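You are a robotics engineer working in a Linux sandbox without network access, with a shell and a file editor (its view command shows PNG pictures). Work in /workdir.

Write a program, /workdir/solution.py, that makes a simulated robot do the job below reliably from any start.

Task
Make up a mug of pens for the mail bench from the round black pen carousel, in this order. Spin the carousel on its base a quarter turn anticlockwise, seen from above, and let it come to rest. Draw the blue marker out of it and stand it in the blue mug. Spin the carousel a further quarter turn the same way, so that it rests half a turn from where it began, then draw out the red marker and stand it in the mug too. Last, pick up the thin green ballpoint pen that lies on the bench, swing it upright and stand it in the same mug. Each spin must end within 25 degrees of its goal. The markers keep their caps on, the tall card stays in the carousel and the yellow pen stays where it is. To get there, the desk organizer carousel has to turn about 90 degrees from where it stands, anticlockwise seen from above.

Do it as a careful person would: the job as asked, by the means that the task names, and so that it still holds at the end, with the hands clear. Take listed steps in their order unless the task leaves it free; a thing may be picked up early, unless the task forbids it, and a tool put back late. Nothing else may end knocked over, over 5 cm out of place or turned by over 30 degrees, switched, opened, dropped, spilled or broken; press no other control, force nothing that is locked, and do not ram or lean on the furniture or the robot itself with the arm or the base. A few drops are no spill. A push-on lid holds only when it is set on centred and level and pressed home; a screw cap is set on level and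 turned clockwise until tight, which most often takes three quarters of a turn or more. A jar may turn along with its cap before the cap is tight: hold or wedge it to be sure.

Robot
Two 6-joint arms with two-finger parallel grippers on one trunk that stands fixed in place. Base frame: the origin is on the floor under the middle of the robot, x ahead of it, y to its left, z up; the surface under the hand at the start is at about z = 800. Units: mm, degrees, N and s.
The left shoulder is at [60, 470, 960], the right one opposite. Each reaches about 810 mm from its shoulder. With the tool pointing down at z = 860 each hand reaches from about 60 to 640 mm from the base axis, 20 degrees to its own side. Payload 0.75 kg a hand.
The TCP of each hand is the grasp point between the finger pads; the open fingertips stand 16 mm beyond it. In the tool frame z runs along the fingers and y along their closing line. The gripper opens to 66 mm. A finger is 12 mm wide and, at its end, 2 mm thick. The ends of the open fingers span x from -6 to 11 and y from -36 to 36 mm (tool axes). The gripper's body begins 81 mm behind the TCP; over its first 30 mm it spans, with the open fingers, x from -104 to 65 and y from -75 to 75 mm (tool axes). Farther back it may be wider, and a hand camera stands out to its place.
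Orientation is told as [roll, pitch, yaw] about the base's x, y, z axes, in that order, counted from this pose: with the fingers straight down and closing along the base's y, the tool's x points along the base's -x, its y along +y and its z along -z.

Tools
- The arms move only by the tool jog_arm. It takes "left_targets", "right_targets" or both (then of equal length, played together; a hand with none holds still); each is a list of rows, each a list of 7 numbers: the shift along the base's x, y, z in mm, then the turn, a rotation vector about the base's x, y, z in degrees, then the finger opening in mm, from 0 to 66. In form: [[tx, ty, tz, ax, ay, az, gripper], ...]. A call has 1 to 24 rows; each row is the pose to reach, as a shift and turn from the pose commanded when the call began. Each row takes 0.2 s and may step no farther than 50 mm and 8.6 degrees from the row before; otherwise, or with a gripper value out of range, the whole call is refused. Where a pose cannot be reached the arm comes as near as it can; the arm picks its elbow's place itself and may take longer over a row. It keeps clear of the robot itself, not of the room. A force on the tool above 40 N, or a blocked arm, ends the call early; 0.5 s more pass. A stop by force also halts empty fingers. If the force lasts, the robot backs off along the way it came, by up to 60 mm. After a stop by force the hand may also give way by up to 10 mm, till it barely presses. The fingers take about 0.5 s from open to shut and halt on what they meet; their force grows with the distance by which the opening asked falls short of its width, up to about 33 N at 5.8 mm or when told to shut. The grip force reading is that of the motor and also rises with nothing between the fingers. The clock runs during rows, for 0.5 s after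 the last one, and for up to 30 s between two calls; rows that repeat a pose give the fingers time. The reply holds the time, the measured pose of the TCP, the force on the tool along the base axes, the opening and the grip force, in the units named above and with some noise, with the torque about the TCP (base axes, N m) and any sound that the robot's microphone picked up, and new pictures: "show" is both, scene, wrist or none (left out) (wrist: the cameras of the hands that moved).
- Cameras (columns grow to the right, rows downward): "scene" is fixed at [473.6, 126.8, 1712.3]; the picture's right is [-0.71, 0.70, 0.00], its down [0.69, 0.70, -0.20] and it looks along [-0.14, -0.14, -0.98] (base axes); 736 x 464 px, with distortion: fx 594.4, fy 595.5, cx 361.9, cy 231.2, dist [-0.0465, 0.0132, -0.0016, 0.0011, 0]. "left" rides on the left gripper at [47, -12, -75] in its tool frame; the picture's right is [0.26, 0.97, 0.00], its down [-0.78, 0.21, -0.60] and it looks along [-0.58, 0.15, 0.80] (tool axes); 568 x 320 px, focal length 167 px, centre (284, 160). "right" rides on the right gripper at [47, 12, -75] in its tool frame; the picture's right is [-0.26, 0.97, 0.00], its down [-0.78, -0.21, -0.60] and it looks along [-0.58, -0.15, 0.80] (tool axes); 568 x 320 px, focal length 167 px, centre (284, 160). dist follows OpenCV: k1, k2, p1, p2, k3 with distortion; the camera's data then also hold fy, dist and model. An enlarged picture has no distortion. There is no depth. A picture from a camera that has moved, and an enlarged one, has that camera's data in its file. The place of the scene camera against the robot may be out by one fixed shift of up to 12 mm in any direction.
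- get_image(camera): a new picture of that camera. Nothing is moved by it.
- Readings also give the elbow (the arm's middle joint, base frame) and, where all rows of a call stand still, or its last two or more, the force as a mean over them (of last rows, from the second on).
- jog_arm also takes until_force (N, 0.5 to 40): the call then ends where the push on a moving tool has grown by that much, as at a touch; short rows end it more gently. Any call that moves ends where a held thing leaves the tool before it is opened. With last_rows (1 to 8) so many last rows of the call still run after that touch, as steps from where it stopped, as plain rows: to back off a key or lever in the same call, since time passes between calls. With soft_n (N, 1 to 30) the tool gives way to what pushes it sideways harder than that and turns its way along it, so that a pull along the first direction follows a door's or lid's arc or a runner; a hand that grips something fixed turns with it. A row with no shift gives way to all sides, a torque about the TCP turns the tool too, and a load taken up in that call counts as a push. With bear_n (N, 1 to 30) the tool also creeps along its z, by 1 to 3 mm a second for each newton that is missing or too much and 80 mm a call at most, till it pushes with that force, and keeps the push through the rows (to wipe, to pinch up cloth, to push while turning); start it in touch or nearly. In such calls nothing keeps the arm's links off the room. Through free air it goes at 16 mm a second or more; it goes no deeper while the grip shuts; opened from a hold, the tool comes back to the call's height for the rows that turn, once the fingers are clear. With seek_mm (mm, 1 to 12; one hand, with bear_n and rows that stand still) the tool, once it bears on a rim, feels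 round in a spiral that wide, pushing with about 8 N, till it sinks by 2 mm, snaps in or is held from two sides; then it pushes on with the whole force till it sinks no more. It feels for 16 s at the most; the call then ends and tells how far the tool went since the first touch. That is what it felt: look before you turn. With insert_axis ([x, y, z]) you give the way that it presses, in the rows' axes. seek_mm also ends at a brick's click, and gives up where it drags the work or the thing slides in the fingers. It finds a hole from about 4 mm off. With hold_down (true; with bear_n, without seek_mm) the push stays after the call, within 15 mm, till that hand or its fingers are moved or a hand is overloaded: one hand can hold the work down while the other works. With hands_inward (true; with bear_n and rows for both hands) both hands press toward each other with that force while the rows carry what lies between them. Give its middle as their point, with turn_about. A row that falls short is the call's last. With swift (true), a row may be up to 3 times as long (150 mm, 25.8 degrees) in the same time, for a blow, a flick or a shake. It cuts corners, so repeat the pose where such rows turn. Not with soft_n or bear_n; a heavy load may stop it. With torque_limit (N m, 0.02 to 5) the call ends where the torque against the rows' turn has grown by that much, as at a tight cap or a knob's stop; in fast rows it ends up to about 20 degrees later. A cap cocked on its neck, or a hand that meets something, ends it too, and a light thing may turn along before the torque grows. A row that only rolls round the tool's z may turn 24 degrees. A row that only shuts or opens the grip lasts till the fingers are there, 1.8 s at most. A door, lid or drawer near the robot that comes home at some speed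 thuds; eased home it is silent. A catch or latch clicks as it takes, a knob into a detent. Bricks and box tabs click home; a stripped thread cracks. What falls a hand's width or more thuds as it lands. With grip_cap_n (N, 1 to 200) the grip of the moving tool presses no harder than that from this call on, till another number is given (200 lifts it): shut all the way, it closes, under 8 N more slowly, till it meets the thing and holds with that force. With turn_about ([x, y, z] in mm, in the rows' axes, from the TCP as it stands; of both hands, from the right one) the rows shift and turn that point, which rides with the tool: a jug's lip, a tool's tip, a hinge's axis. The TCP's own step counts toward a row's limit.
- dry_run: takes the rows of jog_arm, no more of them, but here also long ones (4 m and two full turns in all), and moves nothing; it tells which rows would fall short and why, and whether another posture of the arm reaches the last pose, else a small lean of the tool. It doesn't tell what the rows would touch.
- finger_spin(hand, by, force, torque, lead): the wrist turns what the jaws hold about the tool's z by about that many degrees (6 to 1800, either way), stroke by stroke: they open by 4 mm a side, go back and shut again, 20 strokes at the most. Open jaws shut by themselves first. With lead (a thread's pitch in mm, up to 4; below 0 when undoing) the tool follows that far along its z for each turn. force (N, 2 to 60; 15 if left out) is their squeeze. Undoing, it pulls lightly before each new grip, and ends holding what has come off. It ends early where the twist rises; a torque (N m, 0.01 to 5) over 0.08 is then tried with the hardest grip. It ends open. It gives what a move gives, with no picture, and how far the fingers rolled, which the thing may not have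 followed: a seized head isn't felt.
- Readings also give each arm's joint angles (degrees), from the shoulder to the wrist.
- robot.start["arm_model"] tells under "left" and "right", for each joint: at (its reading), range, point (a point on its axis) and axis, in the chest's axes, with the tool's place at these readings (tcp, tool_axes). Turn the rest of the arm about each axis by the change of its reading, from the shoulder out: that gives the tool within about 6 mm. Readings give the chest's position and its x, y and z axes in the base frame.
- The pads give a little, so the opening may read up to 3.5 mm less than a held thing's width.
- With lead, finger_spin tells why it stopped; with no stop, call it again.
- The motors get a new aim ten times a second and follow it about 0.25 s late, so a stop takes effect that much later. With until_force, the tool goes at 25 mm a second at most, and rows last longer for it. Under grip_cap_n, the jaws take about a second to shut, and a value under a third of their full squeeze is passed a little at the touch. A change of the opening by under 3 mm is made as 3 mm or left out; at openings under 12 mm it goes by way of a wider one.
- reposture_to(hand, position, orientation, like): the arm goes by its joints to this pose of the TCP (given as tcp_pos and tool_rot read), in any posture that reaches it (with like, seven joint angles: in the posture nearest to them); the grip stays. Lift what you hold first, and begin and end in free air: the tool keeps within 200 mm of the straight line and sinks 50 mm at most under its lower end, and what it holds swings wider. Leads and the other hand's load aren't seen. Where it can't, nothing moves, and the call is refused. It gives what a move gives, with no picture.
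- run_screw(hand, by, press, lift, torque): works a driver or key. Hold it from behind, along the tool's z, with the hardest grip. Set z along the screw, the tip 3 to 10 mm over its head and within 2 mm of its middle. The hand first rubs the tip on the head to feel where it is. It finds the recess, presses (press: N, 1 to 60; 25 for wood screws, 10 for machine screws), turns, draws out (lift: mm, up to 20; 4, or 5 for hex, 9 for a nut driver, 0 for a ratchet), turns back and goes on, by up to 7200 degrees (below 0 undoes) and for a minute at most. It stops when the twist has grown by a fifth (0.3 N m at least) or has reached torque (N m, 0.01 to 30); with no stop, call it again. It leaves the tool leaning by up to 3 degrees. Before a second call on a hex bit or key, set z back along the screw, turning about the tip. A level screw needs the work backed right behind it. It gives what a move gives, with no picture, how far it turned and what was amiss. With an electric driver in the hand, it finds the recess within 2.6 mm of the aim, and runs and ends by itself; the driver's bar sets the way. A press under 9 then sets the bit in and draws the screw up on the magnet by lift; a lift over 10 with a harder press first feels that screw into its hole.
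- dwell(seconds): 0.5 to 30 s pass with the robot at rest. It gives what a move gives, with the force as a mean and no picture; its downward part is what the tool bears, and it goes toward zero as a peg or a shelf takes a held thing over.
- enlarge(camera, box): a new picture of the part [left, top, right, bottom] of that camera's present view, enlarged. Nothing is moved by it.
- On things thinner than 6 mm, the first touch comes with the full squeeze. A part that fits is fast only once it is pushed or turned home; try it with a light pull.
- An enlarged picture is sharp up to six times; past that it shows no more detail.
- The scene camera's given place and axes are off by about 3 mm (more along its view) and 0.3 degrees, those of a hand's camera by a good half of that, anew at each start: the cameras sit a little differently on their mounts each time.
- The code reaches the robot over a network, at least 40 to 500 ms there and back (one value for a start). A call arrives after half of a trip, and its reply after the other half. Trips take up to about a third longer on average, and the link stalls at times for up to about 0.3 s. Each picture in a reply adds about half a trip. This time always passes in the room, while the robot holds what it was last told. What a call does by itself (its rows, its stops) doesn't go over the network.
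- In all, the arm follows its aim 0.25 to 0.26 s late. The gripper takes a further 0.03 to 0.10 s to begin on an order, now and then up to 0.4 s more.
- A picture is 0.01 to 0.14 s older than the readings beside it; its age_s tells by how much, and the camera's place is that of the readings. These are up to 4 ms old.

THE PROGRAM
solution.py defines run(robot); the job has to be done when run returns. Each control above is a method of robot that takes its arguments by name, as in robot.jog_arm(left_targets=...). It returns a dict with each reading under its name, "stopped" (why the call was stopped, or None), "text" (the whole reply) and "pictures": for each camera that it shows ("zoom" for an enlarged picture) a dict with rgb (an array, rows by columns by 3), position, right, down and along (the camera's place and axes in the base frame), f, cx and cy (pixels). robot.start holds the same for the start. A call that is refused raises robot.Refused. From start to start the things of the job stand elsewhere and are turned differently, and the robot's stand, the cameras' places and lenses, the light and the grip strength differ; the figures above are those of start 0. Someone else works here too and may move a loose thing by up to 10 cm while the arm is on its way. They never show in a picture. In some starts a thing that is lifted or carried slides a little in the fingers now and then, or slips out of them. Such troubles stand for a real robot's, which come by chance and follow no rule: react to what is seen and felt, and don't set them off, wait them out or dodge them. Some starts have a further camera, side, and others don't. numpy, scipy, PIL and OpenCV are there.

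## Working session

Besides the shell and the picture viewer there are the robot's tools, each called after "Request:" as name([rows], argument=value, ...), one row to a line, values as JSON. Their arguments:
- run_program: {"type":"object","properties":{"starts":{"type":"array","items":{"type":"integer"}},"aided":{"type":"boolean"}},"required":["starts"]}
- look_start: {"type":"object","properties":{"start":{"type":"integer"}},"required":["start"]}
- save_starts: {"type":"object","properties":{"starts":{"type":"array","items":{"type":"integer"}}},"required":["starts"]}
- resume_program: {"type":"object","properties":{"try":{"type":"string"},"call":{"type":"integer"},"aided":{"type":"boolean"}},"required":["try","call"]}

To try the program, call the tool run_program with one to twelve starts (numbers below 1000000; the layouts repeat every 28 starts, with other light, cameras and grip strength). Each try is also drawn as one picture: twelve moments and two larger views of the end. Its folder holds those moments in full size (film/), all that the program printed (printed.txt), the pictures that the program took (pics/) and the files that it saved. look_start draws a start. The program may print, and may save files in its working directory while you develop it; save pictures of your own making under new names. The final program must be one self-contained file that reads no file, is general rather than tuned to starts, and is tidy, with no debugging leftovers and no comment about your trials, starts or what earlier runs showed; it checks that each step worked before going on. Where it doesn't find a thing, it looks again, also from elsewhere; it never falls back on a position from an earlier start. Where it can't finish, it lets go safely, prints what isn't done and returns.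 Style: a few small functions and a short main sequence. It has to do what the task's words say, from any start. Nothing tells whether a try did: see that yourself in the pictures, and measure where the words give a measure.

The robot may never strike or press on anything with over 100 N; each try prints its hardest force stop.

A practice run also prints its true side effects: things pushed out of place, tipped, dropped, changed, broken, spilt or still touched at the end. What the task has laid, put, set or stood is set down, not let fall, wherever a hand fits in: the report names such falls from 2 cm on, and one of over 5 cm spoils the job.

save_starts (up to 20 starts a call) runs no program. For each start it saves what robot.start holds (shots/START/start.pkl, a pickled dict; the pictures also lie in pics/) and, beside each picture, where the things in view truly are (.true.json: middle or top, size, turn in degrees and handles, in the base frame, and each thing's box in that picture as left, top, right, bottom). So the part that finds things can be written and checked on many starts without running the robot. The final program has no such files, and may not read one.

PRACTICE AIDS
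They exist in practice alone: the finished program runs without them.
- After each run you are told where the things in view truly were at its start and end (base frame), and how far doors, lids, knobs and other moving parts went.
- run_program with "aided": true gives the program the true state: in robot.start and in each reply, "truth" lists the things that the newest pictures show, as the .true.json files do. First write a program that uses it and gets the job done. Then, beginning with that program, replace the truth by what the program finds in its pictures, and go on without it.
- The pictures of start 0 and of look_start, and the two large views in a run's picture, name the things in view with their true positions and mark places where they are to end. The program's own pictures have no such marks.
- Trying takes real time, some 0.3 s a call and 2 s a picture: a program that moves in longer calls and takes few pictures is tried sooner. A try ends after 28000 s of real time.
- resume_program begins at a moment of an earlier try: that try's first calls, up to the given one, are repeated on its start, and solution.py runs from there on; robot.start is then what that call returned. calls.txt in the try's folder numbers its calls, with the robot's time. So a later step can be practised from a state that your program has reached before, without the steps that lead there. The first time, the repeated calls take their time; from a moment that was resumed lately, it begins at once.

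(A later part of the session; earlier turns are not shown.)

View /workdir/runs/009_start2/film.png

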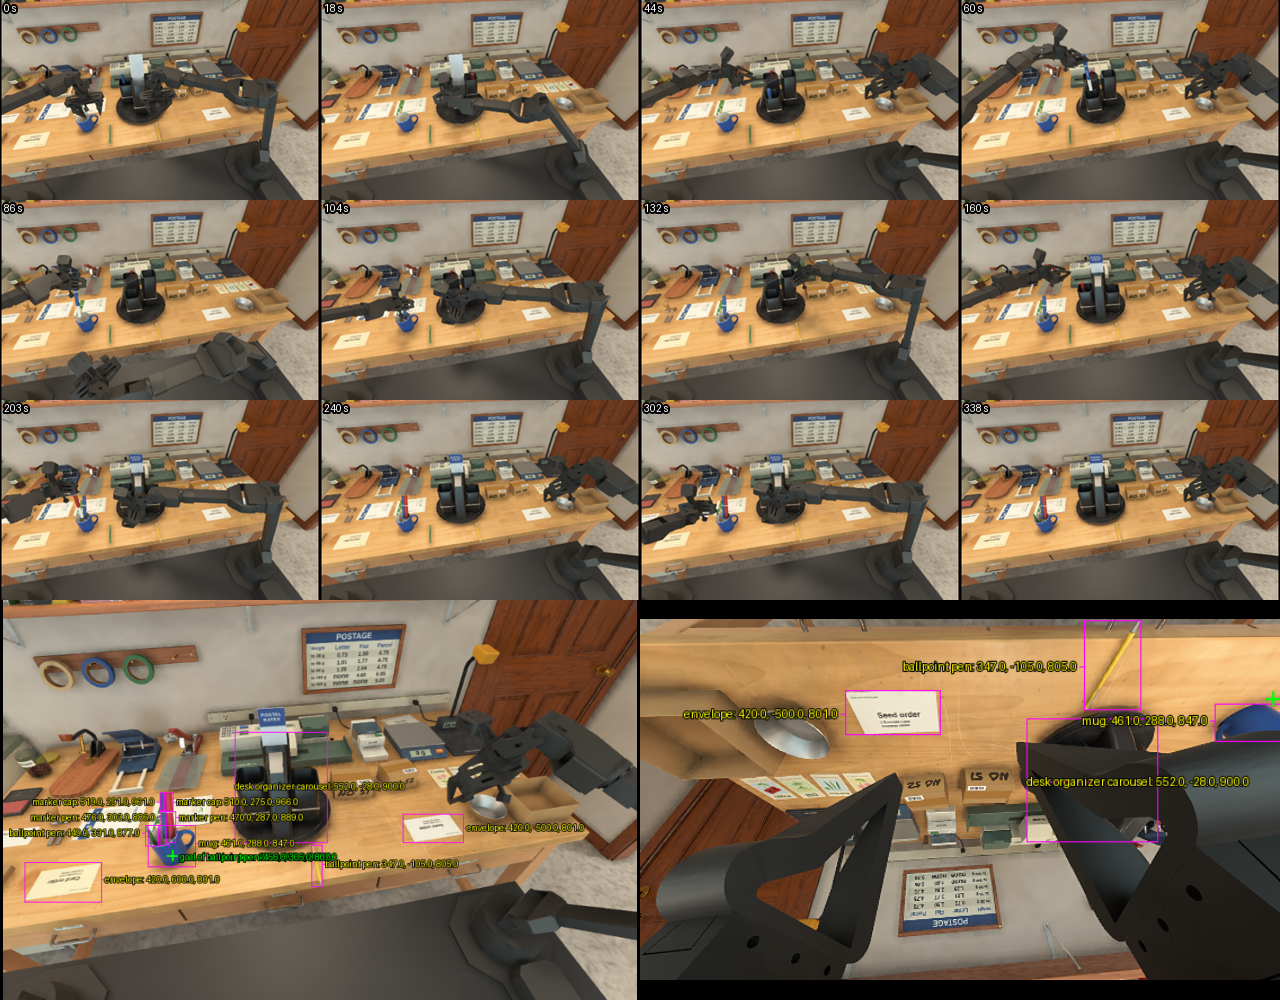

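Request:
run_program(starts=[1,3,4,5,6,7,8,9,10,11,12,13], aided=true)

```text
start 1: the program ran to its end; ended at 327 s after 201 calls; force stops 0; side effects: none; picture: runs/010_start1/film.png
truly, at the start (base frame, mm): desk organizer carousel middle [608.0, -31.0, 900.0], turned to 0.0 degrees (shut 0.0, open 360.0); marker pen middle [640.0, 60.0, 914.0], turned -180.0 degrees; mug top [484.0, 239.0, 807.0], turned -108.0 degrees; marker pen middle [610.0, -120.0, 914.0], turned -180.0 degrees; ballpoint pen middle [334.0, 5.0, 805.0], turned -78.0 degrees; mug middle [478.0, 222.0, 847.0], turned -108.0 degrees; ballpoint pen middle [347.0, -105.0, 805.0], turned -180.0 degrees; rate chart middle [549.0, -30.0, 999.0], turned 90.0 degrees; marker cap middle [610.0, -120.0, 1001.0], turned -180.0 degrees; marker cap middle [640.0, 60.0, 1001.0], turned -180.0 degrees; desk organizer middle [580.0, -30.0, 810.0], turned 90.0 degrees; clipped report middle [640.0, 310.0, 801.0], turned -180.0 degrees; mail bench middle drawer middle [491.0, 0.0, 675.0], slid to 0.0 (shut 0.0, open 357.0); parcel middle [650.0, -290.0, 830.0], turned -94.0 degrees; envelope middle [420.0, -500.0, 801.0], turned 90.0 degrees
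truly, at the end (base frame, mm): desk organizer carousel middle [552.0, -28.0, 900.0], turned to 177.1 degrees (shut 0.0, open 360.0); marker pen middle [502.0, 249.0, 886.0], turned -32.0 degrees; mug top [484.0, 239.0, 807.0], turned -108.0 degrees; marker pen middle [508.0, 233.0, 892.0], turned 35.0 degrees; ballpoint pen middle [467.0, 225.0, 877.0], turned 167.0 degrees; envelope middle [420.0, -500.0, 801.0], turned 90.0 degrees; envelope middle [420.0, 600.0, 801.0], turned 90.0 degrees; marker cap middle [538.0, 243.0, 974.0], turned 35.0 degrees; marker cap middle [546.0, 259.0, 961.0], turned -32.0 degrees; ballpoint pen middle [347.0, -105.0, 805.0], turned -180.0 degrees; mug middle [478.0, 222.0, 847.0], turned -108.0 degrees
truly, parts that move: desk organizer carousel turns from 0 (shut) to 360 (open) degrees: 0 at the start, 0 to 177.1 on the way, 177.1 at the end; mail bench middle drawer slides from 0 (shut) to 357 (open) mm: 0 at the start, 0 to 0 on the way, 0 at the end; postage meter clear key slides from 0 (shut) to 3 (open) mm: -0 at the start, -0 to -0 on the way, -0 at the end; postage meter ink cover turns from 0 (shut) to 100 (open) degrees: -0 at the start, -0 to -0 on the way, -0 at the end; postage meter start key slides from 0 (shut) to 3 (open) mm: -0 at the start, -0 to -0 on the way, -0 at the end; postage meter zero key slides from 0 (shut) to 3 (open) mm: -0 at the start, -0 to -0 on the way, -0 at the end
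.4] top err [15.7 12.6 15.3]
  [198] view_of_mug   right mug         s=0.75 foot [494.1 249.5 782.4] up% [ 3.   9.9 99.5] | foot err [ 10.1  10.5 -17.6] top err [ 13.   19.9 -18.2]
  [198] look_into_mug right blue marker s=0.27 foot [457.6 235.1 807. ] up% [39.3 14.2 90.8] | foot err [-0.1 -3.9 -3.6] top err [-22.    1.6   6.7]
  [198] look_into_mug right red marker  s=0.57 foot [475.  218.4 807. ] up% [35.4 13.5 92.5] | foot err [-2.9 -4.6 -2.9] top err [-0.4 -0.3 -4.4]
  [198] look_into_mug right green pen   s=0.61 foot [467.2 225.8 807. ] up% [ -0.7  -1.4 100. ] | mid err [-0.3 -0.1 -0. ] foot err [-1.   1.1 -0. ] true yaw,tilt,z [167.  89. 807.] az -118
  [201] t=326.7 <transfer 
        marker [478.  223.  809.9] [34.1 11.4 93.3] 
        marker [457.8 238.9 810.6] [50.3 11.4 85.7] 
        mug [484. 239. 800.] [  0.   0. 100.] 
        pen [467. 225. 877.] [167.  89. 807.]

start 3: the program ran to its end; ended at 370 s after 202 calls; force stops 1, the hardest at 40 N; side effects: ballpoint pen is still touched; picture: runs/010_start3/film.png
truly, at the start (base frame, mm): desk organizer carousel middle [558.0, -31.0, 900.0], turned to 0.0 degrees (shut 0.0, open 360.0); marker pen middle [590.0, 60.0, 914.0], turned 180.0 degrees; mug top [402.0, 252.0, 807.0], turned -55.0 degrees; marker pen middle [560.0, -120.0, 914.0], turned 180.0 degrees; ballpoint pen middle [315.0, 90.0, 805.0], turned 78.0 degrees; rate chart middle [499.0, -30.0, 999.0], turned 90.0 degrees; ballpoint pen middle [297.0, -105.0, 805.0], turned -180.0 degrees; marker cap middle [560.0, -120.0, 1001.0], turned 180.0 degrees; mug middle [412.0, 237.0, 847.0], turned -55.0 degrees; desk organizer middle [530.0, -30.0, 810.0], turned 90.0 degrees; marker cap middle [590.0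, 60.0, 1001.0], turned 180.0 degrees; parcel middle [600.0, -290.0, 830.0], turned -94.0 degrees; mail bench middle drawer middle [441.0, 0.0, 675.0], slid to 0.0 (shut 0.0, open 357.0); clipped report middle [590.0, 310.0, 801.0], turned -180.0 degrees; envelope middle [370.0, -500.0, 801.0], turned 90.0 degrees
truly, at the end (base frame, mm): desk organizer carousel middle [502.0, -28.0, 900.0], turned to 177.8 degrees (shut 0.0, open 360.0); marker pen middle [420.0, 262.0, 886.0], turned -33.0 degrees; mug top [402.0, 252.0, 807.0], turned -55.0 degrees; marker pen middle [425.0, 245.0, 889.0], turned 62.0 degrees; ballpoint pen middle [306.0, 71.0, 969.0], turned 80.0 degrees; ballpoint pen middle [297.0, -105.0, 805.0], turned -180.0 degrees; rate chart middle [561.0, -31.0, 999.0], turned -92.0 degrees; mug middle [412.0, 237.0, 847.0], turned -55.0 degrees; marker cap middle [462.0, 260.0, 967.0], turned 62.0 degrees; desk organizer middle [530.0, -30.0, 810.0], turned 90.0 degrees; marker cap middle [462.0, 279.0, 960.0], turned -33.0 degrees; mail bench middle drawer middle [441.0, 0.0, 675.0], slid to 0.0 (shut 0.0, open 357.0); clipped report middle [590.0, 310.0, 801.0], turned -180.0 degrees
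truly, parts that move: desk organizer carousel turns from 0 (shut) to 360 (open) degrees: 0 at the start, 0 to 177.8 on the way, 177.8 at the end; mail bench middle drawer slides from 0 (shut) to 357 (open) mm: 0 at the start, 0 to 0 on the way, 0 at the end; postage meter ink cover turns from 0 (shut) to 100 (open) degrees: -0 at the start, -0 to -0 on the way, -0 at the end; postage meter start key slides from 0 (shut) to 3 (open) mm: -0 at the start, -0 to -0 on the way, -0 at the end; postage meter zero key slides from 0 (shut) to 3 (open) mm: -0 at the start, -0 to -0 on the way, -0 at the end; postage meter clear key slides from 0 (shut) to 3 (open) mm: -0 at the start, -0 to -0 on the way, -0 at the end
ing the green pen: the left hand cannot get to [ 378.  255. 1148.].
Traceback (most recent call last):
  File "solution.py", line 864, in run
    try: _run(_Robot(robot))
         ~~~~^^^^^^^^^^^^^^^
  File "solution.py", line 789, in run
    transfer(job, GREEN)
    ~~~~~~~~^^^^^^^^^^^^
  File "solution.py", line 852, in g
    r = f(*a, **k)
  File "solution.py", line 773, in transfer
    withdraw(job)
    ~~~~~~~~^^^^^
  File "solution.py", line 748, in withdraw
    job.right.park()
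    ~~~~~~~~~~~~~~^^
  File "solution.py", line 324, in park
    self.settle(np.array(place, float), tool_axes(azimuth, tilt), within=20)
    ~~~~~~~~~~~^^^^^^^^^^^^^^^^^^^^^^^^^^^^^^^^^^^^^^^^^^^^^^^^^^^^^^^^^^^^^
  File "solution.py", line 309, in settle
    raise Setback(f"the {self.side} hand cannot get to {np.round(place)}")
<run_path>.Setback: the right hand cannot get to [ 260. -400. 1100.]

start 4: the program ran to its end; ended at 185 s after 120 calls; force stops 0; side effects: marker pen was dragged, not carried; picture: runs/010_start4/film.png
truly, at the start (base frame, mm): desk organizer carousel middle [558.0, 19.0, 900.0], turned to 0.0 degrees (shut 0.0, open 360.0); marker pen middle [590.0, 110.0, 914.0], turned 180.0 degrees; mug top [401.0, 294.0, 807.0], turned 36.0 degrees; marker pen middle [560.0, -70.0, 914.0], turned 180.0 degrees; ballpoint pen middle [296.0, 138.0, 805.0], turned 87.0 degrees; rate chart middle [499.0, 20.0, 999.0], turned 90.0 degrees; marker cap middle [560.0, -70.0, 1001.0], turned 180.0 degrees; ballpoint pen middle [297.0, -55.0, 805.0], turned -180.0 degrees; desk organizer middle [530.0, 20.0, 810.0], turned 90.0 degrees; marker cap middle [590.0, 110.0, 1001.0], turned 180.0 degrees; mug middle [415.0, 305.0, 847.0], turned 36.0 degrees; parcel middle [600.0, -240.0, 830.0], turned -94.0 degrees; mail bench middle drawer middle [441.0, 50.0, 675.0], slid to 0.0 (shut 0.0, open 357.0); envelope middle [370.0, -450.0, 801.0], turned 90.0 degrees
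truly, at the end (base frame, mm): desk organizer carousel middle [530.0, 48.0, 900.0], turned to 91.4 degrees (shut 0.0, open 360.0); marker pen middle [421.0, 297.0, 886.0], turned -18.0 degrees; mug top [401.0, 294.0, 807.0], turned 36.0 degrees; marker pen middle [619.0, 52.0, 914.0], turned -89.0 degrees; ballpoint pen middle [296.0, 138.0, 805.0], turned 87.0 degrees; marker cap middle [466.0, 307.0, 960.0], turned -18.0 degrees; envelope middle [370.0, -450.0, 801.0], turned 90.0 degrees; mug middle [415.0, 305.0, 847.0], turned 36.0 degrees; envelope middle [370.0, 650.0, 801.0], turned 90.0 degrees; weighing dish middle [390.0, -650.0, 821.0], turned 90.0 degrees; parcel middle [610.0, -420.0, 835.0], turned -84.0 degrees
truly, parts that move: desk organizer carousel turns from 0 (shut) to 360 (open) degrees: 0 at the start, 0 to 91.4 on the way, 91.4 at the end; mail bench middle drawer slides from 0 (shut) to 357 (open) mm: 0 at the start, 0 to 0 on the way, 0 at the end; mail bench left drawer slides from 0 (shut) to 357 (open) mm: 0 at the start, 0 to 0 on the way, 0 at the end; bench stapler arm turns from 0 (shut) to 32 (open) degrees: -0 at the start, -0 to -0 on the way, -0 at the end
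 0. ] | foot err [193.1 129.8  59.6] top err [ -73.9   -7.9 -110.1]
  [112] t=165.4 >pick_pen
  [112] t=165.4 >plan_pick
       [(array([404.9, 302. , 808.5]), array([81.9, 57.3, -0. ])), (array([164.5,   0. ,  65.6]), array([-94.6,  -0. , -32.6]))]
  [117] aim           left  blue marker s=0.06 foot [396.8 296.5 808.5] up% [81.1 58.4  0. ] | foot err [21.2  9.6 -2.8] top err [  80.2  103.6 -172.6]
Moving the blue marker: the blue marker is not where it was.
Traceback (most recent call last):
  File "solution.py", line 864, in run
    try: _run(_Robot(robot))
         ~~~~^^^^^^^^^^^^^^^
  File "solution.py", line 785, in run
    transfer(job, BLUE)
    ~~~~~~~~^^^^^^^^^^^
  File "solution.py", line 852, in g
    r = f(*a, **k)
  File "solution.py", line 776, in transfer
    raise GiveUp(f"the {shape.name} is not in the mug")
<run_path>.GiveUp: the blue marker is not in the mug

start 5: the program ran to its end; ended at 355 s after 199 calls; force stops 0; side effects: none; picture: runs/010_start5/film.png
truly, at the start (base frame, mm): desk organizer carousel middle [608.0, -31.0, 900.0], turned to 0.0 degrees (shut 0.0, open 360.0); marker pen middle [640.0, 60.0, 914.0], turned 180.0 degrees; mug top [444.0, 282.0, 807.0], turned -180.0 degrees; marker pen middle [610.0, -120.0, 914.0], turned 180.0 degrees; ballpoint pen middle [349.0, 152.0, 805.0], turned 62.0 degrees; ballpoint pen middle [347.0, -105.0, 805.0], turned -180.0 degrees; rate chart middle [549.0, -30.0, 999.0], turned 90.0 degrees; marker cap middle [610.0, -120.0, 1001.0], turned 180.0 degrees; mug middle [426.0, 282.0, 847.0], turned -180.0 degrees; desk organizer middle [580.0, -30.0, 810.0], turned 90.0 degrees; marker cap middle [640.0, 60.0, 1001.0], turned 180.0 degrees; mail bench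 middle drawer middle [491.0, 0.0, 675.0], slid to 0.0 (shut 0.0, open 357.0); parcel middle [650.0, -290.0, 830.0], turned -94.0 degrees; envelope middle [420.0, -500.0, 801.0], turned 90.0 degrees
truly, at the end (base frame, mm): desk organizer carousel middle [552.0, -27.0, 900.0], turned to 174.2 degrees (shut 0.0, open 360.0); marker pen middle [465.0, 280.0, 886.0], turned -49.0 degrees; mug top [444.0, 281.0, 807.0], turned -180.0 degrees; marker pen middle [461.0, 297.0, 888.0], turned 38.0 degrees; ballpoint pen middle [444.0, 253.0, 877.0], turned 6.0 degrees; marker cap middle [502.0, 302.0, 965.0], turned 38.0 degrees; marker cap middle [510.0, 286.0, 960.0], turned -49.0 degrees; envelope middle [420.0, -500.0, 801.0], turned 90.0 degrees; envelope middle [420.0, 600.0, 801.0], turned 90.0 degrees; mug middle [426.0, 281.0, 847.0], turned -180.0 degrees; ballpoint pen middle [347.0, -105.0, 805.0], turned -180.0 degrees
truly, parts that move: desk organizer carousel turns from 0 (shut) to 360 (open) degrees: 0 at the start, 0 to 174.2 on the way, 174.2 at the end; mail bench middle drawer slides from 0 (shut) to 357 (open) mm: 0 at the start, 0 to 0 on the way, 0 at the end; mail bench left drawer slides from 0 (shut) to 357 (open) mm: 0 at the start, 0 to 0 on the way, 0 at the end; postage meter ink cover turns from 0 (shut) to 100 (open) degrees: -0 at the start, -0 to -0 on the way, -0 at the end; postage meter start key slides from 0 (shut) to 3 (open) mm: -0 at the start, -0 to -0 on the way, -0 at the end; postage meter zero key slides from 0 (shut) to 3 (open) mm: -0 at the start, -0 to -0 on the way, -0 at the end
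p err [ 27.2 -13.7   5.8]
  [195] view_of_mug   right mug         s=0.75 foot [441.2 275.4 775.8] up% [ 5.   9.7 99.4] | foot err [ -2.8  -5.6 -24.2] top err [  1.9   3.6 -24.8]
  [195] look_into_mug right blue marker s=0.67 foot [425.9 285.5 807. ] up% [42.   3.3 90.7] | foot err [ 6.5 11.6 -4. ] top err [-13.2   4.3   6.9]
  [195] look_into_mug right red marker  s=0.60 foot [426.9 302.  807. ] up% [36.8  3.7 92.9] | foot err [ 7.2 10.1 -3.5] top err [-13.1   5.9   6.1]
  [195] look_into_mug right green pen   s=0.65 foot [461.2 287.7 807. ] up% [-18.6 -27.4  94.4] | mid err [ 4.2 15.5 -3.9] foot err [17.2 34.7  0. ] true yaw,tilt,z [  6.  90. 807.] az -124
  [199] t=355.3 <transfer 
        marker [419.7 292.  810.5] [46.9  5.7 88.1] 
        marker [419.4 273.9 811. ] [51.8  6.9 85.2] 
        mug [444. 281. 800.] [  0.   0. 100.] 
        pen [444. 253. 877.] [  6.  90. 807.]

start 6: the program ran to its end; ended at 305 s after 204 calls; force stops 0; side effects: none; picture: runs/010_start6/film.png
truly, at the start (base frame, mm): desk organizer carousel middle [558.0, 19.0, 900.0], turned to 0.0 degrees (shut 0.0, open 360.0); marker pen middle [590.0, 110.0, 914.0], turned 180.0 degrees; mug top [438.0, 286.0, 807.0], turned -78.0 degrees; marker pen middle [560.0, -70.0, 914.0], turned 180.0 degrees; ballpoint pen middle [292.0, 258.0, 805.0], turned 98.0 degrees; rate chart middle [499.0, 20.0, 999.0], turned 90.0 degrees; ballpoint pen middle [297.0, -55.0, 805.0], turned -180.0 degrees; marker cap middle [560.0, -70.0, 1001.0], turned 180.0 degrees; desk organizer middle [530.0, 20.0, 810.0], turned 90.0 degrees; marker cap middle [590.0, 110.0, 1001.0], turned 180.0 degrees; mug middle [442.0, 268.0, 847.0], turned -78.0 degrees; parcel middle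 [600.0, -240.0, 830.0], turned -94.0 degrees; mail bench middle drawer middle [441.0, 50.0, 675.0], slid to 0.0 (shut 0.0, open 357.0); envelope middle [370.0, -450.0, 801.0], turned 90.0 degrees
truly, at the end (base frame, mm): desk organizer carousel middle [503.0, 19.0, 900.0], turned to 181.9 degrees (shut 0.0, open 360.0); marker pen middle [456.0, 297.0, 886.0], turned -53.0 degrees; mug top [438.0, 286.0, 807.0], turned -78.0 degrees; marker pen middle [464.0, 280.0, 894.0], turned 95.0 degrees; ballpoint pen middle [431.0, 268.0, 877.0], turned 176.0 degrees; marker cap middle [482.0, 295.0, 978.0], turned 95.0 degrees; envelope middle [370.0, -450.0, 801.0], turned 90.0 degrees; marker cap middle [500.0, 308.0, 961.0], turned -53.0 degrees; envelope middle [370.0, 650.0, 801.0], turned 90.0 degrees; mug middle [442.0, 268.0, 847.0], turned -78.0 degrees; weighing dish middle [390.0, -650.0, 821.0], turned 90.0 degrees; parcel middle [610.0, -420.0, 835.0], turned -84.0 degrees
truly, parts that move: desk organizer carousel turns from 0 (shut) to 360 (open) degrees: 0 at the start, 0 to 181.9 on the way, 181.9 at the end; mail bench middle drawer slides from 0 (shut) to 357 (open) mm: 0 at the start, 0 to 0 on the way, 0 at the end; postage meter ink cover turns from 0 (shut) to 100 (open) degrees: -0 at the start, -0 to -0 on the way, -0 at the end; postage meter start key slides from 0 (shut) to 3 (open) mm: -0 at the start, -0 to -0 on the way, -0 at the end
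.6] top err [ 19.1 -28.  -52.4]
  [201] view_of_mug   right mug         s=0.76 foot [443.8 287.5 776.3] up% [11.2  5.2 99.2] | foot err [  5.8   1.5 -23.7] top err [ 16.4   6.5 -24.4]
  [201] look_into_mug right blue marker s=0.19 foot [412.5 265.6 807. ] up% [35.4 26.2 89.8] | foot err [  0.7 -20.3  -3.7] top err [-28.9   6.9   4.7]
  [201] look_into_mug right red marker  s=0.65 foot [454.7 275.5 807. ] up% [15.4 10.3 98.3] | foot err [ 8.8 10.6 -2.2] top err [-1.7 -3.1  1.7]
  [201] look_into_mug right green pen   s=0.66 foot [438.2 276.  807. ] up% [-7.2 -9.4 99.3] | mid err [ 2.2  1.5 -0.5] foot err [7.2 8.  0. ] true yaw,tilt,z [176.  90. 807.] az -128
  [204] t=304.5 <transfer 
        marker [445.8 264.9 809.2] [20.6 17.2 96.3] 
        marker [411.8 286.  810.7] [50.2 12.6 85.6] 
        mug [438. 286. 800.] [  0.   0. 100.] 
        pen [431. 268. 877.] [176.  90. 807.]

start 7: the program ran to its end; ended at 398 s after 267 calls; force stops 0; side effects: none; picture: runs/010_start7/film.png
truly, at the start (base frame, mm): desk organizer carousel middle [558.0, 19.0, 900.0], turned to 0.0 degrees (shut 0.0, open 360.0); marker pen middle [590.0, 110.0, 914.0], turned 180.0 degrees; mug top [418.0, 343.0, 807.0], turned -173.0 degrees; marker pen middle [560.0, -70.0, 914.0], turned 180.0 degrees; ballpoint pen middle [301.0, 222.0, 805.0], turned 78.0 degrees; rate chart middle [499.0, 20.0, 999.0], turned 90.0 degrees; ballpoint pen middle [297.0, -55.0, 805.0], turned -180.0 degrees; marker cap middle [560.0, -70.0, 1001.0], turned 180.0 degrees; desk organizer middle [530.0, 20.0, 810.0], turned 90.0 degrees; marker cap middle [590.0, 110.0, 1001.0], turned 180.0 degrees; mug middle [400.0, 341.0, 847.0], turned -173.0 degrees; parcel middle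 [600.0, -240.0, 830.0], turned -94.0 degrees; mail bench middle drawer middle [441.0, 50.0, 675.0], slid to 0.0 (shut 0.0, open 357.0); envelope middle [370.0, -450.0, 801.0], turned 90.0 degrees
truly, at the end (base frame, mm): desk organizer carousel middle [513.0, 16.0, 900.0], turned to 183.3 degrees (shut 0.0, open 360.0); marker pen middle [438.0, 345.0, 886.0], turned -44.0 degrees; marker pen middle [436.0, 328.0, 888.0], turned 94.0 degrees; ballpoint pen middle [410.0, 315.0, 877.0], turned -84.0 degrees; marker cap middle [483.0, 342.0, 960.0], turned -44.0 degrees; marker cap middle [477.0, 325.0, 965.0], turned 94.0 degrees; envelope middle [370.0, -450.0, 801.0], turned 90.0 degrees; mug middle [400.0, 339.0, 847.0], turned -173.0 degrees; envelope middle [370.0, 650.0, 801.0], turned 90.0 degrees; weighing dish middle [390.0, -650.0, 821.0], turned 90.0 degrees
truly, parts that move: desk organizer carousel turns from 0 (shut) to 360 (open) degrees: 0 at the start, 0 to 183.3 on the way, 183.3 at the end; mail bench middle drawer slides from 0 (shut) to 357 (open) mm: 0 at the start, 0 to 0 on the way, 0 at the end; mail bench left drawer slides from 0 (shut) to 357 (open) mm: 0 at the start, 0 to 0 on the way, 0 at the end; postage meter ink cover turns from 0 (shut) to 100 (open) degrees: -0 at the start, -0 to -0 on the way, -0 at the end; postage meter start key slides from 0 (shut) to 3 (open) mm: -0 at the start, -0 to -0 on the way, -0 at the end; postage meter zero key slides from 0 (shut) to 3 (open) mm: -0 at the start, -0 to -0 on the way, -0 at the end
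0. 807.] az -146
  [263] find          right green pen   s=0.19 foot [591.7 161.6 805. ] up% [10.6 99.4  0. ] | mid err [189.1 -83.8 -72. ] foot err [ 181.7 -153.4   -2. ] true yaw,tilt,z [-84.  90. 807.] az 84
  [264] find          right green pen   s=0.22 foot [653.1 191.7 763.1] up% [ 8.4 99.6  0. ] | mid err [ 249.   -53.5 -113.9] foot err [ 243.1 -123.3  -43.9] true yaw,tilt,z [-84.  90. 807.] az 85
Moving the green pen: the green pen is not to be seen.
Traceback (most recent call last):
  File "solution.py", line 864, in run
    try: _run(_Robot(robot))
         ~~~~^^^^^^^^^^^^^^^
  File "solution.py", line 789, in run
    transfer(job, GREEN)
    ~~~~~~~~^^^^^^^^^^^^
  File "solution.py", line 852, in g
    r = f(*a, **k)
  File "solution.py", line 776, in transfer
    raise GiveUp(f"the {shape.name} is not in the mug")
<run_path>.GiveUp: the green pen is not in the mug

start 8: the program ran to its end; ended at 389 s after 256 calls; force stops 3, the hardest at 41 N; side effects: ballpoint pen is still touched; picture: runs/010_start8/film.png
truly, at the start (base frame, mm): desk organizer carousel middle [558.0, -31.0, 900.0], turned to 0.0 degrees (shut 0.0, open 360.0); marker pen middle [590.0, 60.0, 914.0], turned 180.0 degrees; mug top [423.0, 259.0, 807.0], turned -73.0 degrees; marker pen middle [560.0, -120.0, 914.0], turned 180.0 degrees; ballpoint pen middle [296.0, 22.0, 805.0], turned -92.0 degrees; rate chart middle [499.0, -30.0, 999.0], turned 90.0 degrees; mug middle [428.0, 242.0, 847.0], turned -73.0 degrees; ballpoint pen middle [297.0, -105.0, 805.0], turned -180.0 degrees; marker cap middle [590.0, 60.0, 1001.0], turned 180.0 degrees; marker cap middle [560.0, -120.0, 1001.0], turned 180.0 degrees; desk organizer middle [530.0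, -30.0, 810.0], turned 90.0 degrees; clipped report middle [590.0, 310.0, 801.0], turned -180.0 degrees; mail bench middle drawer middle [441.0, 0.0, 675.0], slid to 0.0 (shut 0.0, open 357.0); parcel middle [600.0, -290.0, 830.0], turned -94.0 degrees
truly, at the end (base frame, mm): desk organizer carousel middle [502.0, -28.0, 900.0], turned to 178.5 degrees (shut 0.0, open 360.0); marker pen middle [442.0, 266.0, 886.0], turned -42.0 degrees; mug top [423.0, 259.0, 807.0], turned -73.0 degrees; marker pen middle [446.0, 248.0, 890.0], turned 52.0 degrees; ballpoint pen middle [409.0, 275.0, 1081.0], turned 61.0 degrees; marker cap middle [480.0, 259.0, 970.0], turned 52.0 degrees; marker cap middle [484.0, 284.0, 960.0], turned -42.0 degrees; mug middle [428.0, 242.0, 847.0], turned -73.0 degrees; envelope middle [370.0, -500.0, 801.0], turned 90.0 degrees; rate chart middle [562.0, -31.0, 999.0], turned -92.0 degrees; clipped report middle [590.0, 310.0, 801.0], turned -180.0 degrees; ballpoint pen middle [297.0, -105.0, 805.0], turned -180.0 degrees; weighing dish middle [390.0, -700.0, 821.0], turned 90.0 degrees; parcel middle [610.0, -470.0, 835.0], turned -84.0 degrees; parcel middle [600.0, -290.0, 830.0], turned -94.0 degrees
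truly, parts that move: desk organizer carousel turns from 0 (shut) to 360 (open) degrees: 0 at the start, 0 to 178.5 on the way, 178.5 at the end; mail bench middle drawer slides from 0 (shut) to 357 (open) mm: 0 at the start, 0 to 0 on the way, 0 at the end; postage meter clear key slides from 0 (shut) to 3 (open) mm: -0 at the start, -0 to -0 on the way, -0 at the end; mail bench left drawer slides from 0 (shut) to 357 (open) mm: 0 at the start, 0 to 0 on the way, 0 at the end; postage meter ink cover turns from 0 (shut) to 100 (open) degrees: -0 at the start, -0 to -0 on the way, -0 at the end; postage meter start key slides from 0 (shut) to 3 (open) mm: -0 at the start, -0 to -0 on the way, -0 at the end; postage meter zero key slides from 0 (shut) to 3 (open) mm: -0 at the start, -0 to -0 on the way, -0 at the end
nts allow a turn about the tool's z of: [340.0, 0.0]", 'stops so far: 3, the hardest at 41 N', 'stopped in row 3 (left hand): the force on the tool passed its limit at 40 N (the readings are from after the stop); the commanded pose is now the measured one']
Moving the green pen: the left arm stopped: stopped in row 3 (left hand): the force on the tool passed its limit at 40 N (the readings are from after the stop); the commanded pose is now the measured one.
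Traceback (most recent call last):
  File "solution.py", line 864, in run
    try: _run(_Robot(robot))
         ~~~~^^^^^^^^^^^^^^^
  File "solution.py", line 789, in run
    transfer(job, GREEN)
    ~~~~~~~~^^^^^^^^^^^^
  File "solution.py", line 852, in g
    r = f(*a, **k)
  File "solution.py", line 776, in transfer
    raise GiveUp(f"the {shape.name} is not in the mug")
<run_path>.GiveUp: the green pen is not in the mug

start 9: the program ran to its end; ended at 340 s after 214 calls; force stops 3, the hardest at 40 N; side effects: ballpoint pen is still touched; picture: runs/010_start9/film.png
truly, at the start (base frame, mm): desk organizer carousel middle [558.0, -31.0, 900.0], turned to 0.0 degrees (shut 0.0, open 360.0); marker pen middle [590.0, 60.0, 914.0], turned -180.0 degrees; mug top [363.0, 228.0, 807.0], turned -160.0 degrees; marker pen middle [560.0, -120.0, 914.0], turned -180.0 degrees; ballpoint pen middle [272.0, 83.0, 805.0], turned 68.0 degrees; ballpoint pen middle [297.0, -105.0, 805.0], turned -180.0 degrees; rate chart middle [499.0, -30.0, 999.0], turned 90.0 degrees; mug middle [346.0, 222.0, 847.0], turned -160.0 degrees; marker cap middle [560.0, -120.0, 1001.0], turned -180.0 degrees; marker cap middle [590.0, 60.0, 1001.0], turned -180.0 degrees; desk organizer middle [530.0, -30.0, 810.0], turned 90.0 degrees; parcel middle [600.0, -290.0, 830.0], turned -94.0 degrees; mail bench middle drawer middle [441.0, 0.0, 675.0], slid to 0.0 (shut 0.0, open 357.0); clipped report middle [590.0, 310.0, 801.0], turned -180.0 degrees; envelope middle [370.0, -500.0, 801.0], turned 90.0 degrees
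truly, at the end (base frame, mm): desk organizer carousel middle [502.0, -30.0, 900.0], turned to 182.3 degrees (shut 0.0, open 360.0); marker pen middle [383.0, 230.0, 886.0], turned -41.0 degrees; mug top [363.0, 228.0, 807.0], turned -160.0 degrees; marker pen middle [382.0, 213.0, 890.0], turned 41.0 degrees; ballpoint pen middle [264.0, 42.0, 1032.0], turned 67.0 degrees; ballpoint pen middle [297.0, -105.0, 805.0], turned -180.0 degrees; marker cap middle [420.0, 215.0, 968.0], turned 41.0 degrees; marker cap middle [428.0, 231.0, 960.0], turned -41.0 degrees; rate chart middle [562.0, -29.0, 999.0], turned -88.0 degrees; mug middle [346.0, 222.0, 847.0], turned -160.0 degrees; envelope middle [370.0, -500.0, 801.0], turned 90.0 degrees; desk organizer middle [530.0, -30.0, 810.0], turned 90.0 degrees; mail bench middle drawer middle [441.0, 0.0, 675.0], slid to 0.0 (shut 0.0, open 357.0); weighing dish middle [390.0, -700.0, 821.0], turned 90.0 degrees; parcel middle [610.0, -470.0, 835.0], turned -84.0 degrees; parcel middle [600.0, -290.0, 830.0], turned -94.0 degrees
truly, parts that move: desk organizer carousel turns from 0 (shut) to 360 (open) degrees: 0 at the start, 0 to 182.3 on the way, 182.3 at the end; mail bench middle drawer slides from 0 (shut) to 357 (open) mm: 0 at the start, 0 to 0 on the way, 0 at the end; postage meter ink cover turns from 0 (shut) to 100 (open) degrees: -0 at the start, -0 to -0 on the way, -0 at the end; postage meter start key slides from 0 (shut) to 3 (open) mm: -0 at the start, -0 to -0 on the way, -0 at the end
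.0]", 'stops so far: 3, the hardest at 40 N', 'stopped in row 9 (left hand): the force on the tool passed its limit at 40 N (the readings are from after the stop) (hand on the other arm); the commanded pose is now the measured one']
Moving the green pen: the right arm stopped: stopped in row 9 (left hand): the force on the tool passed its limit at 40 N (the readings are from after the stop) (hand on the other arm); the commanded pose is now the measured one.
Traceback (most recent call last):
  File "solution.py", line 864, in run
    try: _run(_Robot(robot))
         ~~~~^^^^^^^^^^^^^^^
  File "solution.py", line 789, in run
    transfer(job, GREEN)
    ~~~~~~~~^^^^^^^^^^^^
  File "solution.py", line 852, in g
    r = f(*a, **k)
  File "solution.py", line 776, in transfer
    raise GiveUp(f"the {shape.name} is not in the mug")
<run_path>.GiveUp: the green pen is not in the mug

start 10: the program ran to its end; ended at 370 s after 233 calls; force stops 0; side effects: none; picture: runs/010_start10/film.png
truly, at the start (base frame, mm): desk organizer carousel middle [608.0, -31.0, 900.0], turned to 0.0 degrees (shut 0.0, open 360.0); marker pen middle [640.0, 60.0, 914.0], turned -180.0 degrees; mug top [414.0, 225.0, 807.0], turned -27.0 degrees; marker pen middle [610.0, -120.0, 914.0], turned -180.0 degrees; ballpoint pen middle [400.0, 100.0, 805.0], turned -180.0 degrees; mug middle [430.0, 217.0, 847.0], turned -27.0 degrees; rate chart middle [549.0, -30.0, 999.0], turned 90.0 degrees; ballpoint pen middle [347.0, -105.0, 805.0], turned -180.0 degrees; marker cap middle [610.0, -120.0, 1001.0], turned -180.0 degrees; marker cap middle [640.0, 60.0, 1001.0], turned -180.0 degrees; desk organizer middle [580.0, -30.0, 810.0], turned 90.0 degrees; clipped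 report middle [640.0, 310.0, 801.0], turned -180.0 degrees; mail bench middle drawer middle [491.0, 0.0, 675.0], slid to 0.0 (shut 0.0, open 357.0); parcel middle [650.0, -290.0, 830.0], turned -94.0 degrees
truly, at the end (base frame, mm): desk organizer carousel middle [552.0, -30.0, 900.0], turned to 182.0 degrees (shut 0.0, open 360.0); marker pen middle [409.0, 247.0, 887.0], turned -76.0 degrees; mug top [413.0, 226.0, 807.0], turned -24.0 degrees; marker pen middle [427.0, 243.0, 887.0], turned 152.0 degrees; ballpoint pen middle [390.0, 214.0, 875.0], turned -87.0 degrees; marker cap middle [418.0, 291.0, 962.0], turned -76.0 degrees; marker cap middle [436.0, 286.0, 963.0], turned 152.0 degrees; envelope middle [420.0, -500.0, 801.0], turned 90.0 degrees; envelope middle [420.0, 600.0, 801.0], turned 90.0 degrees; mug middle [429.0, 219.0, 847.0], turned -24.0 degrees; ballpoint pen middle [347.0, -105.0, 805.0], turned -180.0 degrees
truly, parts that move: desk organizer carousel turns from 0 (shut) to 360 (open) degrees: 0 at the start, 0 to 183.2 on the way, 182 at the end; mail bench middle drawer slides from 0 (shut) to 357 (open) mm: 0 at the start, 0 to 0 on the way, 0 at the end; postage meter ink cover turns from 0 (shut) to 100 (open) degrees: -0 at the start, -0 to -0 on the way, -0 at the end; postage meter start key slides from 0 (shut) to 3 (open) mm: -0 at the start, -0 to -0 on the way, -0 at the end; postage meter zero key slides from 0 (shut) to 3 (open) mm: -0 at the start, -0 to -0 on the way, -0 at the end; mail bench left drawer slides from 0 (shut) to 357 (open) mm: 0 at the start, 0 to 0 on the way, 0 at the end
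1.  -21.9] top err [  0.    0.4 -22.4]
  [230] view_of_mug   right mug         s=0.79 foot [422.8 246.3 809. ] up% [ 4.4  1.5 99.9] | foot err [ 9.8 20.3  9. ] top err [14.  21.7  8.9]
  [230] look_into_mug right blue marker s=0.63 foot [405.3 220.3 807. ] up% [ 5.6 45.1 89.1] | foot err [ 5.4 17.6 -4.5] top err [-3.9  7.2  2.1]
  [230] look_into_mug right red marker  s=0.61 foot [420.5 221.3 807. ] up% [ 6.7 38.8 91.9] | foot err [ 2.5 21.4 -3.8] top err [-4.7  1.   6.9]
  [230] look_into_mug right green pen   s=0.86 foot [380.1 242.  807. ] up% [  6.3 -31.6  94.7] | mid err [-5.4  5.8 -1.7] foot err [-9.  11.  -0.1] true yaw,tilt,z [-87. 104. 807.] az -79
  [233] t=370.3 <transfer 
        marker [399.9 202.7 811.5] [10.3 50.3 85.8] 
        marker [418.  199.9 810.8] [10.3 49.  86.6] 
        mug [413. 226. 800.] [  0.   0. 100.] 
        pen [390. 214. 875.] [-87. 104. 807.]

start 11: the program ran to its end; ended at 167 s after 107 calls; force stops 0; side effects: marker pen was dragged, not carried; picture: runs/010_start11/film.png
truly, at the start (base frame, mm): desk organizer carousel middle [608.0, -31.0, 900.0], turned to 0.0 degrees (shut 0.0, open 360.0); marker pen middle [640.0, 60.0, 914.0], turned -180.0 degrees; mug top [410.0, 223.0, 807.0], turned 112.0 degrees; marker pen middle [610.0, -120.0, 914.0], turned -180.0 degrees; ballpoint pen middle [342.0, 49.0, 805.0], turned 85.0 degrees; mug middle [403.0, 240.0, 847.0], turned 112.0 degrees; weighing dish middle [440.0, -700.0, 821.0], turned 90.0 degrees; rate chart middle [549.0, -30.0, 999.0], turned 90.0 degrees; open mailing carton middle [440.0, -880.0, 835.0], turned -90.0 degrees; ballpoint pen middle [347.0, -105.0, 805.0], turned -180.0 degrees; marker cap middle [640.0, 60.0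, 1001.0], turned -180.0 degrees; envelope middle [420.0, -500.0, 801.0], turned 90.0 degrees; desk organizer middle [580.0, -30.0, 810.0], turned 90.0 degrees; marker cap middle [610.0, -120.0, 1001.0], turned -180.0 degrees; mail bench middle drawer middle [491.0, 0.0, 675.0], slid to 0.0 (shut 0.0, open 357.0); clipped report middle [640.0, 310.0, 801.0], turned -180.0 degrees
truly, at the end (base frame, mm): desk organizer carousel middle [588.0, -3.0, 900.0], turned to 95.2 degrees (shut 0.0, open 360.0); marker pen middle [429.0, 217.0, 886.0], turned -16.0 degrees; mug top [410.0, 223.0, 807.0], turned 112.0 degrees; marker pen middle [677.0, 8.0, 914.0], turned -84.0 degrees; ballpoint pen middle [342.0, 49.0, 805.0], turned 85.0 degrees; envelope middle [420.0, -500.0, 801.0], turned 90.0 degrees; marker cap middle [474.0, 206.0, 960.0], turned -16.0 degrees; envelope middle [420.0, 600.0, 801.0], turned 90.0 degrees; mug middle [403.0, 240.0, 847.0], turned 112.0 degrees; ballpoint pen middle [347.0, -105.0, 805.0], turned -180.0 degrees
truly, parts that move: desk organizer carousel turns from 0 (shut) to 360 (open) degrees: 0 at the start, 0 to 95.2 on the way, 95.2 at the end; mail bench middle drawer slides from 0 (shut) to 357 (open) mm: 0 at the start, 0 to 0 on the way, 0 at the end; mail bench right drawer slides from 0 (shut) to 357 (open) mm: 0 at the start, 0 to 0 on the way, 0 at the end
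2.1] up% [-94.1 -33.8   0. ] | foot err [256.8  59.6  -9.3] top err [ -34.5   17.2 -178.9]
  [103] find          right blue marker s=0.24 foot [483.2 324.6 808.5] up% [-61.8 -78.6   0. ] | foot err [99.6 96.5 -2.9] top err [-127.1  -35.5 -172.4]
  [104] find          right blue marker s=0.19 foot [500.8 343.6 790. ] up% [-63.3 -77.4   0. ] | foot err [117.2 115.6 -21.4] top err [-112.5  -14.1 -191. ]
Moving the blue marker: the blue marker is not to be seen.
Traceback (most recent call last):
  File "solution.py", line 864, in run
    try: _run(_Robot(robot))
         ~~~~^^^^^^^^^^^^^^^
  File "solution.py", line 785, in run
    transfer(job, BLUE)
    ~~~~~~~~^^^^^^^^^^^
  File "solution.py", line 852, in g
    r = f(*a, **k)
  File "solution.py", line 776, in transfer
    raise GiveUp(f"the {shape.name} is not in the mug")
<run_path>.GiveUp: the blue marker is not in the mug

start 12: the program ran to its end; ended at 323 s after 224 calls; force stops 0; side effects: none; picture: runs/010_start12/film.png
truly, at the start (base frame, mm): desk organizer carousel middle [608.0, -31.0, 900.0], turned to 0.0 degrees (shut 0.0, open 360.0); marker pen middle [640.0, 60.0, 914.0], turned -180.0 degrees; mug top [467.0, 296.0, 807.0], turned -118.0 degrees; marker pen middle [610.0, -120.0, 914.0], turned -180.0 degrees; ballpoint pen middle [339.0, 75.0, 805.0], turned -129.0 degrees; rate chart middle [549.0, -30.0, 999.0], turned 90.0 degrees; weighing dish middle [440.0, -700.0, 821.0], turned 90.0 degrees; mug middle [458.0, 280.0, 847.0], turned -118.0 degrees; marker cap middle [640.0, 60.0, 1001.0], turned -180.0 degrees; open mailing carton middle [440.0, -880.0, 835.0], turned -90.0 degrees; ballpoint pen middle [347.0, -105.0, 805.0], turned -180.0 degrees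; envelope middle [420.0, -500.0, 801.0], turned 90.0 degrees; desk organizer middle [580.0, -30.0, 810.0], turned 90.0 degrees; marker cap middle [610.0, -120.0, 1001.0], turned -180.0 degrees; seed packet middle [650.0, -750.0, 801.0], turned -94.0 degrees; seed packet middle [650.0, -660.0, 801.0], turned -90.0 degrees
truly, at the end (base frame, mm): desk organizer carousel middle [552.0, -29.0, 900.0], turned to 180.2 degrees (shut 0.0, open 360.0); marker pen middle [487.0, 298.0, 886.0], turned -15.0 degrees; mug top [467.0, 296.0, 807.0], turned -118.0 degrees; marker pen middle [481.0, 314.0, 889.0], turned 49.0 degrees; ballpoint pen middle [470.0, 278.0, 877.0], turned -135.0 degrees; marker cap middle [520.0, 326.0, 965.0], turned 49.0 degrees; marker cap middle [531.0, 311.0, 960.0], turned -15.0 degrees; envelope middle [420.0, -500.0, 801.0], turned 90.0 degrees; envelope middle [420.0, 600.0, 801.0], turned 90.0 degrees; mug middle [458.0, 280.0, 847.0], turned -118.0 degrees; ballpoint pen middle [347.0, -105.0, 805.0], turned -180.0 degrees
truly, parts that move: desk organizer carousel turns from 0 (shut) to 360 (open) degrees: 0 at the start, 0 to 180.2 on the way, 180.2 at the end; mail bench right drawer slides from 0 (shut) to 357 (open) mm: 0 at the start, 0 to 0 on the way, 0 at the end; mail bench middle drawer slides from 0 (shut) to 357 (open) mm: 0 at the start, 0 to 0 on the way, 0 at the end; mail bench left drawer slides from 0 (shut) to 357 (open) mm: 0 at the start, 0 to 0 on the way, 0 at the end; postage meter ink cover turns from 0 (shut) to 100 (open) degrees: -0 at the start, -0 to -0 on the way, -0 at the end; postage meter start key slides from 0 (shut) to 3 (open) mm: -0 at the start, -0 to -0 on the way, -0 at the end; postage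 meter zero key slides from 0 (shut) to 3 (open) mm: -0 at the start, -0 to -0 on the way, -0 at the end
p err [ 41.  -11.4 -30.9]
  [220] view_of_mug   right mug         s=0.76 foot [472.9 302.1 770.4] up% [ 8.5  8.5 99.3] | foot err [  5.9   6.1 -29.6] top err [ 13.9  14.1 -30.3]
  [220] look_into_mug right blue marker s=0.60 foot [466.6 300.5 807. ] up% [34.3  5.4 93.8] | foot err [24.1 15.7 -4.2] top err [-8.4 -3.5 13.4]
  [220] look_into_mug right red marker  s=0.53 foot [437.8 301.4 807. ] up% [42.5 14.4 89.3] | foot err [-3.4 -0.3 -4.5] top err [-8.7  0.6 -2. ]
  [220] look_into_mug right green pen   s=0.64 foot [469.  278.5 807. ] up% [ -1.7  -1.3 100. ] | mid err [-2.2 -0.4 -0. ] foot err [-1.   0.5  0. ] true yaw,tilt,z [-135.   90.  807.] az -143
  [224] t=322.5 <transfer 
        marker [441.2 301.8 811.5] [45.2 13.9 88.1] 
        marker [442.5 284.9 811.2] [50.5 14.9 85. ] 
        mug [467. 296. 800.] [  0.   0. 100.] 
        pen [470. 278. 877.] [-135.   90.  807.]

start 13: the program ran to its end; ended at 291 s after 194 calls; force stops 0; side effects: none; picture: runs/010_start13/film.png
truly, at the start (base frame, mm): desk organizer carousel middle [558.0, 19.0, 900.0], turned to 0.0 degrees (shut 0.0, open 360.0); marker pen middle [590.0, 110.0, 914.0], turned 180.0 degrees; mug top [435.0, 279.0, 807.0], turned -142.0 degrees; marker pen middle [560.0, -70.0, 914.0], turned 180.0 degrees; ballpoint pen middle [293.0, 195.0, 805.0], turned -86.0 degrees; mug middle [421.0, 268.0, 847.0], turned -142.0 degrees; rate chart middle [499.0, 20.0, 999.0], turned 90.0 degrees; ballpoint pen middle [297.0, -55.0, 805.0], turned -180.0 degrees; marker cap middle [560.0, -70.0, 1001.0], turned 180.0 degrees; marker cap middle [590.0, 110.0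, 1001.0], turned 180.0 degrees; desk organizer middle [530.0, 20.0, 810.0], turned 90.0 degrees; clipped report middle [590.0, 360.0, 801.0], turned -180.0 degrees; parcel middle [600.0, -240.0, 830.0], turned -94.0 degrees; mail bench middle drawer middle [441.0, 50.0, 675.0], slid to 0.0 (shut 0.0, open 357.0)
truly, at the end (base frame, mm): desk organizer carousel middle [502.0, 18.0, 900.0], turned to 185.3 degrees (shut 0.0, open 360.0); marker pen middle [453.0, 286.0, 886.0], turned -3.0 degrees; mug top [435.0, 279.0, 807.0], turned -142.0 degrees; marker pen middle [457.0, 270.0, 889.0], turned 87.0 degrees; ballpoint pen middle [419.0, 296.0, 877.0], turned -54.0 degrees; envelope middle [370.0, -450.0, 801.0], turned 90.0 degrees; marker cap middle [498.0, 298.0, 960.0], turned -3.0 degrees; marker cap middle [495.0, 281.0, 967.0], turned 87.0 degrees; envelope middle [370.0, 650.0, 801.0], turned 90.0 degrees; mug middle [421.0, 268.0, 847.0], turned -142.0 degrees; weighing dish middle [390.0, -650.0, 821.0], turned 90.0 degrees; parcel middle [610.0, -420.0, 835.0], turned -84.0 degrees
truly, parts that move: desk organizer carousel turns from 0 (shut) to 360 (open) degrees: 0 at the start, 0 to 185.3 on the way, 185.3 at the end; mail bench middle drawer slides from 0 (shut) to 357 (open) mm: 0 at the start, 0 to 0 on the way, 0 at the end; postage meter ink cover turns from 0 (shut) to 100 (open) degrees: -0 at the start, -0 to -0 on the way, -0 at the end; postage meter start key slides from 0 (shut) to 3 (open) mm: -0 at the start, -0 to -0 on the way, -0 at the end; mail bench left drawer slides from 0 (shut) to 357 (open) mm: 0 at the start, 0 to 0 on the way, 0 at the end
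.7 -32. ] top err [  0.3  -2.7 -32.6]
  [191] view_of_mug   right mug         s=0.81 foot [439.9 295.4 796.5] up% [ 9.7  1.3 99.5] | foot err [ 4.9 16.4 -3.5] top err [14.1 17.6 -3.9]
  [191] look_into_mug right blue marker s=0.41 foot [407.3 272.2 807. ] up% [42.3 14.1 89.5] | foot err [-0.4 -1.7 -4.5] top err [-18.7  -1.    5.2]
  [191] look_into_mug right red marker  s=0.73 foot [431.7 269.2 807. ] up% [37.5  7.5 92.4] | foot err [12.9 10.2 -3.5] top err [1.1 0.1 2.9]
  [191] look_into_mug right green pen   s=0.63 foot [417.6 298.1 807. ] up% [ -0.4  -2.1 100. ] | mid err [-1.7  0.6 -0. ] foot err [-1.4  2.1  0. ] true yaw,tilt,z [-54.  90. 807.] az -101
  [194] t=291.1 <transfer 
        marker [407.7 273.9 811.5] [51.5 13.7 84.6] 
        marker [418.8 258.9 810.5] [43.4 12.6 89.2] 
        mug [435. 279. 800.] [  0.   0. 100.] 
        pen [419. 296. 877.] [-54.  90. 807.]
```

```bash
cd /workdir; for s in 3 8 9; do echo "=== $s"; my/pr.sh 010_start$s/ 260 2>/dev/null | awk '/>pick_pen/{f=1} f' | grep -v "^        \(marker\|mug\)" | head -50; done; cat my/pr.sh
```

```text
=== 3
=== 8
=== 9
#!/bin/bash
grep -v "genexpr\|^ *$\|scene carousel" /workdir/runs/$1*/printed.txt | cut -c1-${2:-200}
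```

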